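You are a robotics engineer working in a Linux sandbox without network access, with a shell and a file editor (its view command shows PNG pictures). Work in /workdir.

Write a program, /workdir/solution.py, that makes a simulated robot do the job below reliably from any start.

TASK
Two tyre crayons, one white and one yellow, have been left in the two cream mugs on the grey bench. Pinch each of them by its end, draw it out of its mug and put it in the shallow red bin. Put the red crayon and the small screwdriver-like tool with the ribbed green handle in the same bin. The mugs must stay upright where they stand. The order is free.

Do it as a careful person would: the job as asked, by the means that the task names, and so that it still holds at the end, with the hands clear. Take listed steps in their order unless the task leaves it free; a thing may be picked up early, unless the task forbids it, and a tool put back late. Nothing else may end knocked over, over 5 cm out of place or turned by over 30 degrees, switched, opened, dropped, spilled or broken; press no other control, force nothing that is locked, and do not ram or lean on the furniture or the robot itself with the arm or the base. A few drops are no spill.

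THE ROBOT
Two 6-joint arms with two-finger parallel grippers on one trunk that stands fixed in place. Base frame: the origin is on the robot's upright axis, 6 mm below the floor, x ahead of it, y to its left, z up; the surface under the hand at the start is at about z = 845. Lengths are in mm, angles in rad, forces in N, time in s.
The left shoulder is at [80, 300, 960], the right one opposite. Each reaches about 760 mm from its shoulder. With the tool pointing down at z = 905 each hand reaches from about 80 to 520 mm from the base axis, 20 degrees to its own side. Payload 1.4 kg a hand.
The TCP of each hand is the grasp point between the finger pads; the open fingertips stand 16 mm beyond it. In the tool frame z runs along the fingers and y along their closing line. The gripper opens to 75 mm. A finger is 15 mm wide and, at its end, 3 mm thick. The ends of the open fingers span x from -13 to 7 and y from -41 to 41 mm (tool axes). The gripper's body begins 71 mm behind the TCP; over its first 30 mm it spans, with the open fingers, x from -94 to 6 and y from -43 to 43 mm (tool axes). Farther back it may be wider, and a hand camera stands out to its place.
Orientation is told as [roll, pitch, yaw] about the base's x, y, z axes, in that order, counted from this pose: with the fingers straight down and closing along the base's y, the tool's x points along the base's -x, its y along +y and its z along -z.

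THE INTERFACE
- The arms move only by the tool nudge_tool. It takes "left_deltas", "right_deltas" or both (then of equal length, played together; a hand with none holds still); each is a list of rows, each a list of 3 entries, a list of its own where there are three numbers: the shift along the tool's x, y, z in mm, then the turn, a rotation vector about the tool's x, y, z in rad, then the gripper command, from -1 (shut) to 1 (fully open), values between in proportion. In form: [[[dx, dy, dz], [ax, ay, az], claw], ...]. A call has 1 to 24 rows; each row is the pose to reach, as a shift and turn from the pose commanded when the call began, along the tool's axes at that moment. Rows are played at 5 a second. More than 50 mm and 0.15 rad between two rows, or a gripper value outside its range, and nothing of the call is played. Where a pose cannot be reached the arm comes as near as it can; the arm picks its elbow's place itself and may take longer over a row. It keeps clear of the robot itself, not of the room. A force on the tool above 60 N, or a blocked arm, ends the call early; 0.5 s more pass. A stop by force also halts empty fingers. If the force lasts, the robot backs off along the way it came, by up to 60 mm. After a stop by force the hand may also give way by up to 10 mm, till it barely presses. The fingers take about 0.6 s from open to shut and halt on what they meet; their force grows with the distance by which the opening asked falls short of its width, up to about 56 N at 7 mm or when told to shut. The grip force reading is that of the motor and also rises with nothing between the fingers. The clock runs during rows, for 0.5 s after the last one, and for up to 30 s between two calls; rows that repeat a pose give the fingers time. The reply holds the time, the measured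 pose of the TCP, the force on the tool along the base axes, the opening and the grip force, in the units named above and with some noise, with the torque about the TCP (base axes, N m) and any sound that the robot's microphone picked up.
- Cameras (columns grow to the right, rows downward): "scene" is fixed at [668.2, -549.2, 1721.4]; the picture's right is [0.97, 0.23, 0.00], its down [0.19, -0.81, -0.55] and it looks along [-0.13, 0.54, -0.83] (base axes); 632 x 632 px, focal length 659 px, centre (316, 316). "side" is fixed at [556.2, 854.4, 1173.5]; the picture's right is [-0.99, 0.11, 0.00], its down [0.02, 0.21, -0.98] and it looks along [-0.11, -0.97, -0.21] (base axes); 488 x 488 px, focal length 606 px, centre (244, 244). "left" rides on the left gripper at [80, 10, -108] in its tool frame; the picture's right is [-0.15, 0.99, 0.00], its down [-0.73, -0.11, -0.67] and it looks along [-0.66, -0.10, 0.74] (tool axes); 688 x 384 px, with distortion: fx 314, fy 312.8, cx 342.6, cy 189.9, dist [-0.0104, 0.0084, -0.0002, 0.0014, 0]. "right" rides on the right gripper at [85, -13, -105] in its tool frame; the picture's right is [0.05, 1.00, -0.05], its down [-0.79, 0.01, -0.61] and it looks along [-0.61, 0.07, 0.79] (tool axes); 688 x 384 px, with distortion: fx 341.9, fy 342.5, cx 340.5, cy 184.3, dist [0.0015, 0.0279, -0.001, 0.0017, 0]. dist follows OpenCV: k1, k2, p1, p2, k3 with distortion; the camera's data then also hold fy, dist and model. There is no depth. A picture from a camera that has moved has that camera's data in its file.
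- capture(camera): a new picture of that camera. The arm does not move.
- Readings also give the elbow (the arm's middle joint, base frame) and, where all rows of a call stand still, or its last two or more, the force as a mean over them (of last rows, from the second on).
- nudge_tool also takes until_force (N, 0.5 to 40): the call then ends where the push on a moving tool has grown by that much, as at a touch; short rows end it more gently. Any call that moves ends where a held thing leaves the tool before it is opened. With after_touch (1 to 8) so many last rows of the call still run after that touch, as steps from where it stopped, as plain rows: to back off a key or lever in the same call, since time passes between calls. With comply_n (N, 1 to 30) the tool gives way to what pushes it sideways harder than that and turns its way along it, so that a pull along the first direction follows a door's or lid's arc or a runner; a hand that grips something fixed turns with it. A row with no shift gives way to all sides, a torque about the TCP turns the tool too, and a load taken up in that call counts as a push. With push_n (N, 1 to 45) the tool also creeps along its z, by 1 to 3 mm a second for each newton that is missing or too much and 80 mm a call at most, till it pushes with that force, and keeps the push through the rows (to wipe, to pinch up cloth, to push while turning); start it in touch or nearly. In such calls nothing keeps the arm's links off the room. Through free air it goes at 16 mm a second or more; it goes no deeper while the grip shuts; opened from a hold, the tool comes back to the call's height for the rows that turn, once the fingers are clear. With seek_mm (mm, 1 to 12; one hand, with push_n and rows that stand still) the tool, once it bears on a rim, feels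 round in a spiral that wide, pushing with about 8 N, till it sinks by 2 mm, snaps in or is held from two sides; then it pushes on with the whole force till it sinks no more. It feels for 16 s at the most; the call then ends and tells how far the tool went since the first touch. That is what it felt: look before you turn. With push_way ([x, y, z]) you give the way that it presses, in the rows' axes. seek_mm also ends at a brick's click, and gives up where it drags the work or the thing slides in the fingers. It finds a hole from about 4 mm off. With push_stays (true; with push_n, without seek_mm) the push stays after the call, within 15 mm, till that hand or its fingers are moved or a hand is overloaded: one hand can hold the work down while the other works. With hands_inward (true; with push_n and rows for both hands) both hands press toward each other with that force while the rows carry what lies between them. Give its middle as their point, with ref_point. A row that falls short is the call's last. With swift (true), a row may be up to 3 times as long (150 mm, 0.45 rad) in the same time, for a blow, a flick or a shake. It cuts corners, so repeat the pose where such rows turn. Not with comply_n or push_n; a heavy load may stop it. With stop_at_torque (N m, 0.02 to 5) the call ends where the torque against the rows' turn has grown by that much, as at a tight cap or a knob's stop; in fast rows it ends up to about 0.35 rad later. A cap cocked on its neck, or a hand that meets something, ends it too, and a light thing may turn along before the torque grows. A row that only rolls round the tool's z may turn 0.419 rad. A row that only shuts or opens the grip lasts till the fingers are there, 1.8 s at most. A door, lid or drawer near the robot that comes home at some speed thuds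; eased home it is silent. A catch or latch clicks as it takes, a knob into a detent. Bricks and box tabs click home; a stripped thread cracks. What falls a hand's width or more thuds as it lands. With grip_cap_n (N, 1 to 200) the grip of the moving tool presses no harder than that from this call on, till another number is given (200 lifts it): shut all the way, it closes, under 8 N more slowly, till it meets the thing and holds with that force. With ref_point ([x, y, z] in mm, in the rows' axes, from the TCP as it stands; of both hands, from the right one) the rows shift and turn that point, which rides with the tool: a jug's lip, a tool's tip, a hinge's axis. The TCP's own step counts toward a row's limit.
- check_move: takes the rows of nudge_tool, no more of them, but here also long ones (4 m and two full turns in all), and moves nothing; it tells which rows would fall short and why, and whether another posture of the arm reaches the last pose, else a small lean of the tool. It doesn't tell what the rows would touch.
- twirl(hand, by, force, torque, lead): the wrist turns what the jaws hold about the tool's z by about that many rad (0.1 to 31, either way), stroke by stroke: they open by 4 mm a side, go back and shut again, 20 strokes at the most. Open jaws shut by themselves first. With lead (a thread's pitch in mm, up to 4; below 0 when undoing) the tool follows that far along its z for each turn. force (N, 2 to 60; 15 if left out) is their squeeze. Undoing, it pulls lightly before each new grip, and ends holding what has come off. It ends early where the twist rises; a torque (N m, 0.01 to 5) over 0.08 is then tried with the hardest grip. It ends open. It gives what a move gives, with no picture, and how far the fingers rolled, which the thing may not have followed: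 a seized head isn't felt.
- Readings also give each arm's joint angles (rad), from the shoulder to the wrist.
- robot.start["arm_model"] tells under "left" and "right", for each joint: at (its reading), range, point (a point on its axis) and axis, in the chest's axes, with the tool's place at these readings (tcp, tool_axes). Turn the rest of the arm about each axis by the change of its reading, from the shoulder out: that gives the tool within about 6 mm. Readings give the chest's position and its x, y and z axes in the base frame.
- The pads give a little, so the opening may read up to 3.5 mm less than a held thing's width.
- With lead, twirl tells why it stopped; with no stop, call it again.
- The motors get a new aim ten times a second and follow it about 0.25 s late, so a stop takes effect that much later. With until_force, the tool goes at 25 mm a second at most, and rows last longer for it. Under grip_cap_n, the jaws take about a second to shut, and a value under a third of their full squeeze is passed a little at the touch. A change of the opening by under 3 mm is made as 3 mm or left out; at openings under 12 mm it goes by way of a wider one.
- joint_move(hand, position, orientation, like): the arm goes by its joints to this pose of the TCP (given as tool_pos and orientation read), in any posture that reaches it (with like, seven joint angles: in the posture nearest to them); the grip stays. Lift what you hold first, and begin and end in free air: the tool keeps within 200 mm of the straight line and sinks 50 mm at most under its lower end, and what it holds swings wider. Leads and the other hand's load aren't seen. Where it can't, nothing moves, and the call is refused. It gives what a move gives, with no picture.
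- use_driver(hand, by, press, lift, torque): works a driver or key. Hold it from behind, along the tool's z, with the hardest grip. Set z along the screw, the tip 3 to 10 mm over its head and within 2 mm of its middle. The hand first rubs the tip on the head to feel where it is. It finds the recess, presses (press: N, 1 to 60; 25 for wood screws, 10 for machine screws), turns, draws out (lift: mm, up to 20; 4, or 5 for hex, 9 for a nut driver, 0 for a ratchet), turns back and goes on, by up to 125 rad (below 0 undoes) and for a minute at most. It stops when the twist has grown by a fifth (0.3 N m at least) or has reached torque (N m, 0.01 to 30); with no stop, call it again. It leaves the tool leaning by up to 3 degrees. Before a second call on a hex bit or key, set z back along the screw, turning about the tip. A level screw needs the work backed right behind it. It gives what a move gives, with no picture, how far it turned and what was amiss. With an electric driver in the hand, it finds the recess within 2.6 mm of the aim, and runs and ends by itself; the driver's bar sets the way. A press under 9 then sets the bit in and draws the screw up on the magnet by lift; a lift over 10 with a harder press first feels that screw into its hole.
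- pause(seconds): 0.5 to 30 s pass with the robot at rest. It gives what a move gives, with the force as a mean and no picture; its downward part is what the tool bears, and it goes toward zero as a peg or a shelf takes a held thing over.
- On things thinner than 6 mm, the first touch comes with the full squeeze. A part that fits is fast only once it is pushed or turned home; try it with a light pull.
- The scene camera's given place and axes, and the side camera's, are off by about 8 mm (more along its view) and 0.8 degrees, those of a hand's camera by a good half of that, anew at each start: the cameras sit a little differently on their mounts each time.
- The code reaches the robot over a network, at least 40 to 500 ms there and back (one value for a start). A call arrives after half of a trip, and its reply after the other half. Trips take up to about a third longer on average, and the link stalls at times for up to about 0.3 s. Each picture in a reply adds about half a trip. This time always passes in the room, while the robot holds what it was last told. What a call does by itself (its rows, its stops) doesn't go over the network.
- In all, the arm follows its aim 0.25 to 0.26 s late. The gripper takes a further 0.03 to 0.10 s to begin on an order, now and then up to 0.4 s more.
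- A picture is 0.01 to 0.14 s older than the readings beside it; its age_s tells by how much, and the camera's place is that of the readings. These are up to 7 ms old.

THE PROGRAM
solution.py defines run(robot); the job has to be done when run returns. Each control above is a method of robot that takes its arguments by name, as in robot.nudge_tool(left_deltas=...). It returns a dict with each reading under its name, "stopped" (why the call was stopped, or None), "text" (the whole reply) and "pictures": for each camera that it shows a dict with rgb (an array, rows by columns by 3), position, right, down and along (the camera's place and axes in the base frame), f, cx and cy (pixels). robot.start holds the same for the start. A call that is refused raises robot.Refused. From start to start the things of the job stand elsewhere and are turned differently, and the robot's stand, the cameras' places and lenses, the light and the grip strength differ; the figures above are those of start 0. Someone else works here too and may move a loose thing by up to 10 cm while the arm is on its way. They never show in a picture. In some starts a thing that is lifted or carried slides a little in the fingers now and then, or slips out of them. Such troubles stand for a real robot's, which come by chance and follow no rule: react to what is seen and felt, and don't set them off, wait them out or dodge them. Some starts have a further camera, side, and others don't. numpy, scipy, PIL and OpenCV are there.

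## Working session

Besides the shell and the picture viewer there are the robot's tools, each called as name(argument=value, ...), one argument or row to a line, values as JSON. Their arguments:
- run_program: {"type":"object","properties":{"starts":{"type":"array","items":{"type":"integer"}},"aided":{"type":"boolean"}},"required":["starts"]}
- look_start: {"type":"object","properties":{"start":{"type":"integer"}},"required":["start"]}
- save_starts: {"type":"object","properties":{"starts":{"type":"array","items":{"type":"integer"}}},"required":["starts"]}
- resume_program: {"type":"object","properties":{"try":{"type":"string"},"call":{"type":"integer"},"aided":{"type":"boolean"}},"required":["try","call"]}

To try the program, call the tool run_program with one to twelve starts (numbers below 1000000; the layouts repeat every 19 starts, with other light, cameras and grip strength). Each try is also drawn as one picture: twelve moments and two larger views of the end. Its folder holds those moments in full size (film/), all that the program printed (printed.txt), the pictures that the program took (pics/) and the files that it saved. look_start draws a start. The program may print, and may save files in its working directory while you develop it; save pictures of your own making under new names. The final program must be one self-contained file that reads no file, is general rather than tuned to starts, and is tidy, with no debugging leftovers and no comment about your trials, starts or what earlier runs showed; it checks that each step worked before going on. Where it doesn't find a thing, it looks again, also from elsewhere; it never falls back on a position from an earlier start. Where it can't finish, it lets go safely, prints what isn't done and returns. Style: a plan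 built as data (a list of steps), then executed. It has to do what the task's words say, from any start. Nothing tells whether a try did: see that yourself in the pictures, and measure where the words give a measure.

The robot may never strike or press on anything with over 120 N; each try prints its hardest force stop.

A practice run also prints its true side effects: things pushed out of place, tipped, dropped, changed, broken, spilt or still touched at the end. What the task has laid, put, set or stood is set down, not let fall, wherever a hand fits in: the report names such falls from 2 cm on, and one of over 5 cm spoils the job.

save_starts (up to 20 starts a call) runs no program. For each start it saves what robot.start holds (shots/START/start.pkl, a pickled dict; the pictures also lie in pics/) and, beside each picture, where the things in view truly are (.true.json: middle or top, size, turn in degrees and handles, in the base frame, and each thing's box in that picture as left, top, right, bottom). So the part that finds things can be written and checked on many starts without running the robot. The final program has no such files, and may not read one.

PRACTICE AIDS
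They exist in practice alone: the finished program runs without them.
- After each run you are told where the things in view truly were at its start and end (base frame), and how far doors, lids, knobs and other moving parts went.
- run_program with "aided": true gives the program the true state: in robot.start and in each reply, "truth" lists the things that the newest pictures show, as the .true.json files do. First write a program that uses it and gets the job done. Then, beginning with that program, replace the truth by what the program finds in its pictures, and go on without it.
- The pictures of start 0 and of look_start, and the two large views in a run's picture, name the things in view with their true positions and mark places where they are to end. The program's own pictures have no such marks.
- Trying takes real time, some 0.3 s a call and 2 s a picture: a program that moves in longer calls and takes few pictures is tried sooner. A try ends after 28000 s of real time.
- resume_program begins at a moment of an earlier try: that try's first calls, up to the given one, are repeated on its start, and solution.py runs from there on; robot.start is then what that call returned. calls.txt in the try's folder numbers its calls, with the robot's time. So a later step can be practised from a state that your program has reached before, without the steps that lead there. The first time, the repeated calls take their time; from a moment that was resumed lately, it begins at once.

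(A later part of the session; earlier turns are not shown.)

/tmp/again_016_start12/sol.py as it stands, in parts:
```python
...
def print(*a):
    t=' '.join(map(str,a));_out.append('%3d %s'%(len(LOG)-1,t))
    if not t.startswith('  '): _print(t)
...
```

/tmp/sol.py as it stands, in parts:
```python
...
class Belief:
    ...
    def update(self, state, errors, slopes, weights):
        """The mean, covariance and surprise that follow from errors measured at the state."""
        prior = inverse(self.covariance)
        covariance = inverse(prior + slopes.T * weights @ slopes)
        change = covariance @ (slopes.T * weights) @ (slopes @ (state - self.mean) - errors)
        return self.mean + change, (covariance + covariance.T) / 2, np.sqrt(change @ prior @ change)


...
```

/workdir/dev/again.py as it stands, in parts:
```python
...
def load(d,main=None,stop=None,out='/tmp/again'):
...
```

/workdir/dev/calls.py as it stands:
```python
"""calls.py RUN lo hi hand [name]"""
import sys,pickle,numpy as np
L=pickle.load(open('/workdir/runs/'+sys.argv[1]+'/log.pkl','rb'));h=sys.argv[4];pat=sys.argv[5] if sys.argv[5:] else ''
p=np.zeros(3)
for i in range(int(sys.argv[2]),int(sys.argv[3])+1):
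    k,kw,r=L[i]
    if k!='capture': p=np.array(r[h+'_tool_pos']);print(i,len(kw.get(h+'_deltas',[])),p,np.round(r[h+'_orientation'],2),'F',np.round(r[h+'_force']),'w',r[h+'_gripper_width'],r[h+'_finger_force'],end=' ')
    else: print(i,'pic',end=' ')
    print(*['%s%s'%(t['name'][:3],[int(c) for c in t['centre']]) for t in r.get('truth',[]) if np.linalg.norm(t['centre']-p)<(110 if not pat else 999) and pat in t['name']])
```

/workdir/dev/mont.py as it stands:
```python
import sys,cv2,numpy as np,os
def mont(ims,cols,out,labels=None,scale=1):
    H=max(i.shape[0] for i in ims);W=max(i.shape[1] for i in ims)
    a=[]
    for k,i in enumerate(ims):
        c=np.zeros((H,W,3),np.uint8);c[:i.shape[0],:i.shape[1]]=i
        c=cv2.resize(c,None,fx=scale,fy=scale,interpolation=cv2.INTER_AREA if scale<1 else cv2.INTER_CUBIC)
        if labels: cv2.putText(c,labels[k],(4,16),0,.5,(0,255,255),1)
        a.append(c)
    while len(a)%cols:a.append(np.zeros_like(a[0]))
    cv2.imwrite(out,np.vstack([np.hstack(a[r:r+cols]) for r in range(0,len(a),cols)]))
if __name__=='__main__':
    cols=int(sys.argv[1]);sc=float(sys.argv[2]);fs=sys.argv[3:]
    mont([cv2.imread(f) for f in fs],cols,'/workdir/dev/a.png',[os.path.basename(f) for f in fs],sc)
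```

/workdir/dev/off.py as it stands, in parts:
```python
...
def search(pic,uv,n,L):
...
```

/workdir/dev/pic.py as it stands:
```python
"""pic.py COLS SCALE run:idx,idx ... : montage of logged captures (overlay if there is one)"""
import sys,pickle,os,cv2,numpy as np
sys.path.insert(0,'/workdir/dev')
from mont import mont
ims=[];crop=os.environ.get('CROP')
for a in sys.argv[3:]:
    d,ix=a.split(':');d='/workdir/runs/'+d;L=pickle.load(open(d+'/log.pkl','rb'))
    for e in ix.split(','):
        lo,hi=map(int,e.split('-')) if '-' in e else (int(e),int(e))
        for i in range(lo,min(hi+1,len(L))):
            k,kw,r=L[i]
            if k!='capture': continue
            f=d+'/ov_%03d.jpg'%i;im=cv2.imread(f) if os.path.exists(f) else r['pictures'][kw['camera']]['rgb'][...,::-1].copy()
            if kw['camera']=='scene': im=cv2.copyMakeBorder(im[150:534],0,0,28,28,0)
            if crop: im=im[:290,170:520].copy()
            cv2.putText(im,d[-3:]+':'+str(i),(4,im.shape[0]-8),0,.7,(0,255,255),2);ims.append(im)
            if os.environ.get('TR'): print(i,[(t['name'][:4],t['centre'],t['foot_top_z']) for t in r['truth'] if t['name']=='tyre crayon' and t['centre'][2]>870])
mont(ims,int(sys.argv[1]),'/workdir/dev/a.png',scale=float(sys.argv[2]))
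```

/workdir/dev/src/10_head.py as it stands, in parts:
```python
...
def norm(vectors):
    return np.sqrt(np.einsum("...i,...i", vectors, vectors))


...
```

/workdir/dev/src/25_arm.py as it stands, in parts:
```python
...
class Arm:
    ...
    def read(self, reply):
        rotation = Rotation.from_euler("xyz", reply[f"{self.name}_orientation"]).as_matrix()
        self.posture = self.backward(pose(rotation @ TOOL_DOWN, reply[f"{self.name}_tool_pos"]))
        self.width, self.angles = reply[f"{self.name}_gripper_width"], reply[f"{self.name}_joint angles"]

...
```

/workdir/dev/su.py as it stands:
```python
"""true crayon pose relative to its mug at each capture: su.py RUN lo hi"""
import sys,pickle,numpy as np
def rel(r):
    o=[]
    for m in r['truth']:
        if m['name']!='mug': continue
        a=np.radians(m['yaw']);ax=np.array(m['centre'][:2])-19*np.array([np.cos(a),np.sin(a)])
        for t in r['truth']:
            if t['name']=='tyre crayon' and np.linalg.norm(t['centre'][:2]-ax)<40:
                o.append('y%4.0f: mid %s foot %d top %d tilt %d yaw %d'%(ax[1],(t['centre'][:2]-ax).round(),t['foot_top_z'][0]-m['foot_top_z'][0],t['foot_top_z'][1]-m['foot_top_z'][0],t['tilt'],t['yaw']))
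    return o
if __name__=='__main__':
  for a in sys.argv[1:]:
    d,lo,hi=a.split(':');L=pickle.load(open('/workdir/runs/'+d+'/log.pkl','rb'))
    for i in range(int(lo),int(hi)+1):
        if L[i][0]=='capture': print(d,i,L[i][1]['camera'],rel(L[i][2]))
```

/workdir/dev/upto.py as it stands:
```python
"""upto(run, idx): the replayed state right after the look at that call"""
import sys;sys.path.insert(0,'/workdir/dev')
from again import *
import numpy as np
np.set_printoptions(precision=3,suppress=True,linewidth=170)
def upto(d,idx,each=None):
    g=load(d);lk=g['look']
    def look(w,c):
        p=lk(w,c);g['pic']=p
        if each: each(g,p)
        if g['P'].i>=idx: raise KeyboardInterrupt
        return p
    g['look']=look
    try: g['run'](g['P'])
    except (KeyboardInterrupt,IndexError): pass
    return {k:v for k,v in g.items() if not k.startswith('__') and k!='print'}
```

View /workdir/runs/019_start41/m.png

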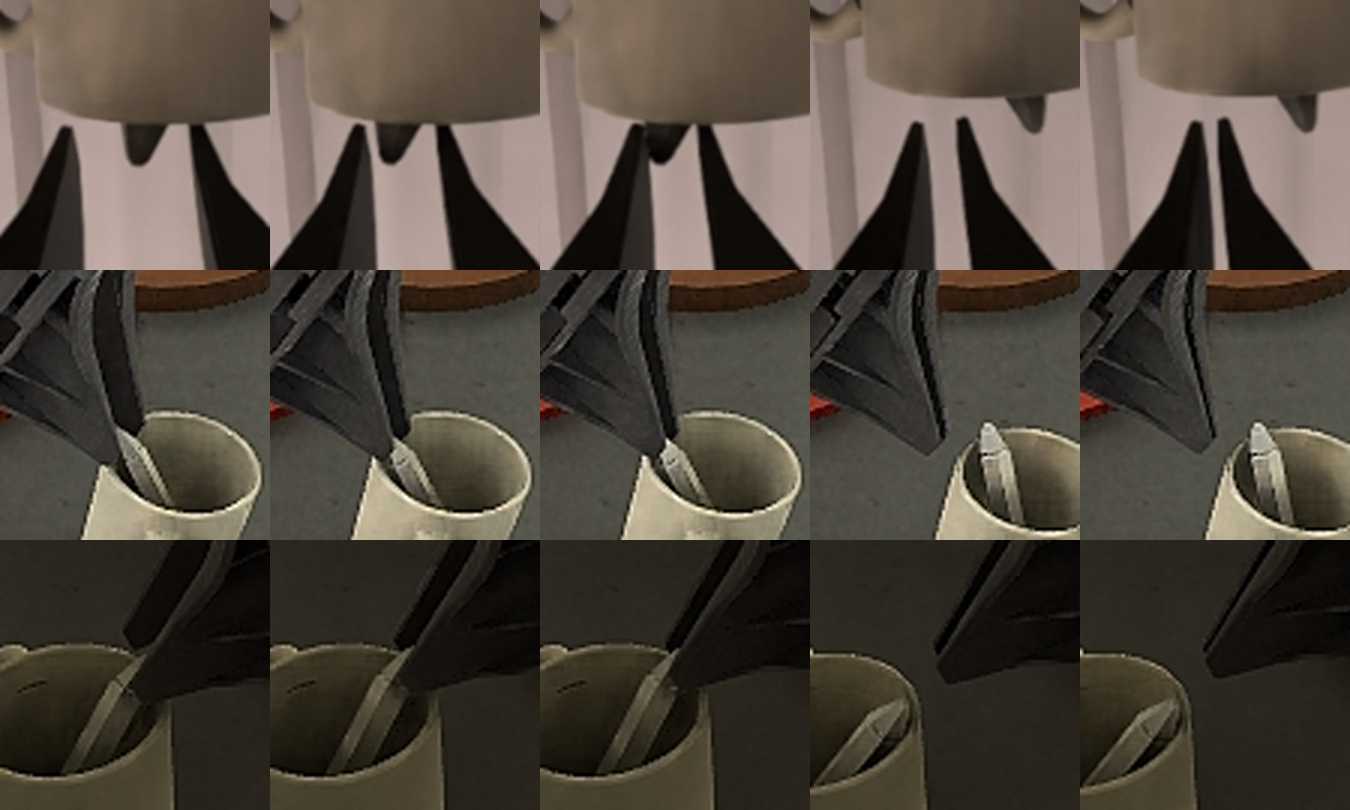

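```bash
cd /workdir && cat > dev/cones.py <<'E'
import sys,glob,re,pickle,numpy as np
for d in sorted(sum((glob.glob('/workdir/runs/%s*'%a) for a in sys.argv[1:]),[])):
    try: N=open(d+'/notes.txt').read().split('\n')
    except OSError: continue
    L=None
    for j,l in enumerate(N):
        if 'pinch' not in l or 'crayon' not in l or 'red' in l: continue
        p=np.array(l.split('[')[1].strip(']').split(),float)
        if p[0]<106: continue
        W=[]
        for m in N[j+1:]:
            if 'in mug' in m or 'pinch' in m: break
            if ' width' in m: W.append((int(m[:3]),float(m.split()[2])))
        if not W: continue
        L=L or pickle.load(open(d+'/log.pkl','rb'))
        def mv(a,b):
            A,B=([np.array(t['centre']) for t in L[i][2].get('truth',[]) if t['name']=='mug'] for i in(a,b))
            return max([x for x in (np.linalg.norm(u-v) for u in A for v in B) if x<90]+[-1])
        print(d[-11:].lstrip('/'),re.search('cost.*bank \S+',l)[0],p[[0,2,3,4,5]] if len(p)>5 else p,[w for _,w in W[:2]+W[2:][-1:]],'mug %.0f %.0f'%(mv(W[0][0]-1,W[0][0]),mv(W[0][0],W[-1][0])))
E
python3 dev/cones.py 012 013 014 015 016 017 | sed 's/  */ /g'
```

```text
013_start21 cost 2 cover 2 tilt 20 bank -2 [ 1.0915e+02 3.1500e+00 -3.0000e-02 2.3700e+00 6.0000e-02] [16.8, 16.4] mug 0 0
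013_start21 cost 4 cover 2 tilt 25 bank 7 [107.66 1.09 0.62 4.18 0.27] [8.4, 7.6] mug 1 17
013_start21 cost 4 cover 2 tilt 23 bank -5 [107.76 -1.05 0.63 5.5 -0.34] [21.6, 0.0] mug 1 21
013_start21 cost 5 cover 2 tilt 19 bank 2 [108.09 0.95 0.61 3.7 0.36] [13.2, 0.0] mug 2 6
013_start21 cost 28 cover 0 tilt 35 bank -2 [ 1.1112e+02 -3.0000e-02 1.1500e+00 1.1840e+01 0.0000e+00] [10.8, 10.0] mug 0 0
013_start21 cost 2 cover 2 tilt 28 bank 0 [109.64 -2.74 0.19 2.19 -0.14] [15.8] mug 0 0
013_start21 cost 2 cover 2 tilt 29 bank -0 [109.95 -2.63 0.21 2. -0.17] [16.6] mug 0 0
013_start21 cost 2 cover 2 tilt 27 bank -0 [109.74 -2.75 0.14 2.02 -0.14] [17.0] mug 0 0
013_start21 cost 2 cover 2 tilt 27 bank 1 [109.73 -2.8 0.12 2. -0.16] [16.0] mug 0 0
013_start30 cost 5 cover 3 tilt 19 bank -12 [110.41 -1.12 0.5 2.08 -0.37] [21.6, 0.2] mug 0 15
013_start30 cost 3 cover 2 tilt 42 bank -5 [110.44 -2.51 0.3 2. -0.23] [4.6, 4.6] mug 11 34
014_start19 cost 19 cover 0 tilt 70 bank 21 [1.1048e+02 9.5000e-01 9.8900e+00 1.8000e-01 3.0000e-02] [9.4] mug 2 0
014_start19 cost 17 cover 0 tilt 70 bank 20 [110.56 0.96 9.93 0.18 0. ] [3.8] mug 9 0
014_start19 cost 18 cover 0 tilt 70 bank 20 [109.82 1.18 10.81 0.19 0. ] [15.4] mug 1 0
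014_start19 cost 21 cover 0 tilt 70 bank 21 [111.09 1.36 11.29 0.22 0. ] [15.4] mug 3 0
014_start21 cost 10 cover 1 tilt 57 bank 11 [107.92 0.79 8.5 0.16 0. ] [16.4, 16.4] mug 0 0
014_start21 cost 16 cover 0 tilt 40 bank -12 [109.77 0.93 9.77 -0.24 0. ] [12.4, 11.0] mug 0 0
014_start27 cost 21 cover 0 tilt 70 bank -24 [111.88 1.05 10.44 -0.16 0. ] [0.0] mug 8 0
014_start27 cost 15 cover 0 tilt 61 bank -18 [110.59 0.79 8.53 -0.17 0. ] [0.8] mug 8 0
014_start27 cost 20 cover 0 tilt 70 bank -24 [111.2 1.23 11.31 -0.16 0. ] [14.8, 8.0] mug 7 1
014_start30 cost 21 cover 0 tilt 70 bank -22 [111.72 1.32 11.47 -0.2 0. ] [9.0, 9.0] mug 2 0
016_start12 cost 28 cover 0 tilt 69 bank 8 [1.14e+02 7.70e-01 8.25e+00 2.30e-01 1.00e-01] [9.7, 9.4] mug 8 15
016_start12 cost 15 cover 0 tilt 58 bank -18 [109.82 0.85 9.15 -0.24 0. ] [0.0] mug 11 0
016_start12 cost 16 cover 0 tilt 54 bank -17 [109.16 0.98 10.3 -0.23 0. ] [18.1, 5.7] mug 0 35
016_start12 cost 20 cover 0 tilt 70 bank 22 [111.47 1.09 10.54 0.18 0. ] [7.6, 7.1] mug 1 1
016_start19 cost 18 cover 0 tilt 70 bank 23 [110.52 0.98 10.14 0.16 0. ] [16.2, 7.7] mug 1 5
016_start21 cost 3 cover 4 tilt 30 bank 11 [108.47 0.39 2.01 0.13 0. ] [14.6, 14.6] mug 0 0
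016_start21 cost 13 cover 0 tilt 43 bank -13 [108.33 0.83 8.93 -0.24 0. ] [12.4, 12.6] mug 0 0
016_start3 cost 19 cover 0 tilt 69 bank 16 [110.9 0.92 9.85 0.24 0. ] [16.0, 7.0] mug 4 1
016_start3 cost 24 cover 0 tilt 58 bank -15 [112.12 1.39 11.71 -0.19 0. ] [9.4, 8.6] mug 1 1
016_start3 cost 20 cover 0 tilt 70 bank -23 [111.78 1.07 10.59 -0.16 0. ] [18.2] mug 4 0
016_start3 cost 17 cover 0 tilt 70 bank -21 [109.47 1.11 10.68 -0.2 0. ] [9.5, 8.8] mug 1 0
017_start38 cost 12 cover 1 tilt 70 bank -7 [106.83 0.84 8.96 0.33 0. ] [12.9, 12.9, 12.9] mug 1 0
017_start38 cost 31 cover 0 tilt 69 bank 5 [114. 0.62 7.04 -0.23 0.23] [9.5, 9.0, 9.0] mug 1 1
017_start40 cost 33 cover 0 tilt 28 bank 1 [1.14e+02 8.90e-01 9.89e+00 4.20e-01 2.00e-02] [6.0, 5.5, 5.2] mug 5 0
017_start41 cost 28 cover 0 tilt 70 bank -5 [1.1399e+02 6.2000e-01 7.6600e+00 2.4000e-01 8.0000e-02] [0.0] mug 16 0
017_start41 cost 29 cover 0 tilt 69 bank -5 [113.95 0.6 7.54 0.17 0.15] [11.6, 10.4, 10.2] mug 2 0
017_start41 cost 39 cover 0 tilt 22 bank -4 [110.54 0.2 12.14 0.25 0. ] [10.9, 10.4, 9.0] mug 6 0
017_start42 cost 6 cover 2 tilt 52 bank 8 [109.18 0.49 3.05 -0.12 0. ] [14.0, 14.0, 14.0] mug 1 1
017_start42 cost 12 cover 0 tilt 47 bank 8 [106.49 1.19 10.87 -0.16 0. ] [16.0, 16.0, 16.0] mug 1 0/workdir/dev/cones.py:19: SyntaxWarning: invalid escape sequence '\S'
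  print(d[-11:].lstrip('/'),re.search('cost.*bank \S+',l)[0],p[[0,2,3,4,5]] if len(p)>5 else p,[w for _,w in W[:2]+W[2:][-1:]],'mug %.0f %.0f'%(mv(W[0][0]-1,W[0][0]),mv(W[0][0],W[-1][0])))
```

```bash
cd /workdir && python3 dev/tr.py 017_start42 | grep -B3 -A1 "get down" | cut -c1-150; cat > dev/c1.py <<'E'
import sys;sys.path.insert(0,'/workdir/dev')
from upto import *
globals().update(upto('017_start41',231))
w=W;H=(w.clutter<0).sum(2)*10
im=cv2.resize(np.clip(H,0,255).astype(np.uint8),None,fx=8,fy=8,interpolation=0);im=cv2.applyColorMap(im,cv2.COLORMAP_JET)
for t in P.L[231][2]['truth']+P.L[0][2]['truth']:
    c=t['centre'];u=(int((c[1]+625)*.8),int((c[0]-215)*.8));cv2.circle(im,u,4,(255,255,255),-1);cv2.putText(im,t['name'][:9],u,0,.4,(255,255,255))
    if t['name'][:3] in('mot','fun'): print(t)
cv2.imwrite('/workdir/dev/a.png',im)
E
python3 dev/c1.py | tail -2
```

```text
252 rediscovered right mug in left [ 637 -185 885]
252 HELD true-est [14 0 -6]
252 held 0.47058823529411764 [ 1.38 -0.15 -0.27 0 0.01 -0 ] 15.6
257 lay: the left hand does not get down to the red bin
259 laying cost 25 swing 0 fall 5 [-1.6 8.39 0.3 0.65 0.11 0.2 0 ]
261 HELD true-est [14 1 -5]
261 held 0 [ 1.41 -0.15 -0.28 0 0.01 -0 ] 14.0
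266 lay: the left hand does not get down to the red bin
268 laying cost 25 swing 0 fall 4 [-1.59 8.58 0.29 0.64 0.11 0.24 0.02]
{'name': 'funnel', 'centre': [415.0, -481.0, 905.0], 'size': [135.0, 115.0, 125.0], 'yaw': 69.0, 'tilt': 0, 'foot_top_z': [842.0, 967.0]}
{'name': 'motor oil bottle', 'centre': [605.0, -515.0, 954.0], 'size': [117.0, 58.0, 223.0], 'yaw': 36.0, 'tilt': 0, 'foot_top_z': [842.0, 1065.0]}
```

View /workdir/dev/a.png

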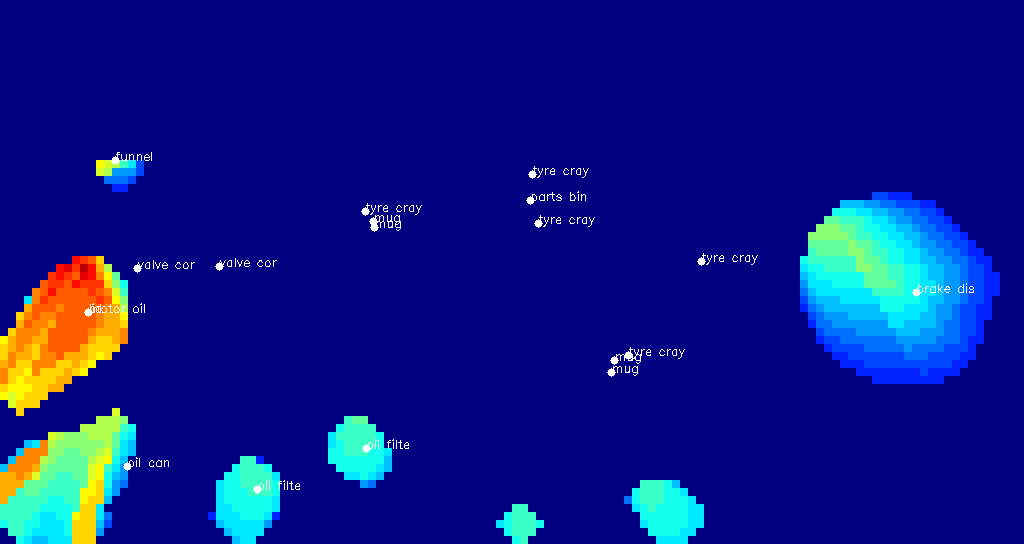

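```bash
cd /workdir && python3 dev/tr.py 017_start42 236 280 | grep -v "HELD\|in bin" | cut -c1-150; python3 dev/calls.py 017_start42 251 258 left parts; python3 dev/pic.py 2 0.9 017_start42:252-257,270
```

```text
238 pinch red crayon left cost 23 cover 6 tilt 16 bank -14 [41.66 0.25 1.46 14.5 0 0 ]
240 watch red crayon {left mu: 0.86, right m: 1.0, red cra: 1.0} [ 0.8 -0.4 0 ]
242 watch red crayon {red bin: 0.87, left mu: 0.74, red cra: 0.96} [ 1.6 -1.3 0.1]
244 settle 2 [-1.2 -3.5 4.6] [0.4 0.5 2 ] [-3 0 3 -4 4 0]
246 watch red crayon {left mu: 0.0, red cra: 0.91} [ 1.1 -1.8 0.1]
248 settle 2 [0.5 1 0.4] [0.2 0.8 0.4] [ -2 6 4 -6 -11 -6]
249 width 15.6 expected 16.2
250 laying cost 25 swing 0 fall 4 [ 7.34 11.85 0.26 0.66 0.11 0.17 0 ]
252 rediscovered right mug in left [ 637 -185 885]
252 watch red bin {red bin: 1.0, right m: 0.0} [-0.1 -2.6 -0.1]
252 held 0.47058823529411764 [ 1.38 -0.15 -0.27 0 0.01 -0 ] 15.6
254 watch red bin {red bin: 0.65, right m: 0.45} [-0.1 -3.2 -0 ]
254 settle 0 [ 0.2 -0.6 1.5] [ 0.2 -0.6 1.5] [-3 16 -8 0 -1 3]
256 watch red bin {red bin: 0.86, right m: 0.46} [-1.5 -3.4 0.1]
257 settle 1 [ -5 6.3 -10.4] [-5.5 5.4 -9.4] [ -2 24 20 43 -29 7]
257 lay: the left hand does not get down to the red bin
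259 laying cost 25 swing 0 fall 5 [-1.6 8.39 0.3 0.65 0.11 0.2 0 ]
261 watch red bin {red bin: 0.86, right m: 0.57} [ 0.4 -0.4 0 ]
261 held 0 [ 1.41 -0.15 -0.28 0 0.01 -0 ] 14.0
263 watch red bin {red bin: 0.65, right m: 0.0} [-0.8 -1.4 0 ]
263 settle 0 [-0.2 -0.5 1.6] [-0.2 -0.5 1.6] [-0 8 4 -5 -2 -1]
265 watch red bin {red bin: 0.9, right m: 0.48} [-3 -0.2 0.1]
266 settle 1 [ -7.3 2.5 -12 ] [ -7.2 2.4 -10.7] [ -6 17 8 38 -10 10]
266 lay: the left hand does not get down to the red bin
268 laying cost 25 swing 0 fall 4 [-1.59 8.58 0.29 0.64 0.11 0.24 0.02]
270 watch red bin {red bin: 1.0, right m: 0.62} [ 2.4 -0.4 0 ]
270 held 0.5625 [ 1.58 -0.12 0.46 0 0.09 -0 ] 13.9
272 watch red bin {red bin: 0.93, right m: 0.5} [ 0.6 -0.2 0.1]
276 settle 4 [-2.5 0.4 3.6] [ 0.7 -0.4 1.6] [-0 -9 -7 -3 7 0]
278 watch red bin {red bin: 0.88, right m: 0.49} [-1 -0.3 0.1]
280 settle 2 [ -4.6 3.5 -11.4] [ -6.2 3.5 -10 ] [ -4 41 20 59 -29 5]
251 17 [576.7  -7.6 922.6] [-0.64 -0.25  0.3 ] F [ 1. -1.  0.] w 15.6 20.7 par[577, 1, 857]
252 pic par[577, 1, 857]
253 9 [575.1 -11.8 874.6] [-0.59 -0.21  0.27] F [ 5. -1.  1.] w 15.6 20.3 par[577, 1, 857]
254 pic par[577, 1, 857]
255 8 [579.6 -17.4 865.3] [-0.63 -0.23  0.27] F [-1.  1.  4.] w 14.0 19.2 par[577, 0, 857]
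256 pic par[577, 0, 857]
257 1 [580.1 -16.5 864.3] [-0.63 -0.23  0.27] F [-6.  3.  3.] w 14.0 19.0 par[577, 0, 857]
258 0 [580.1 -16.5 864.5] [-0.63 -0.23  0.27] F [-3.  2.  3.] w 14.0 18.9 par[577, 0, 857]
```

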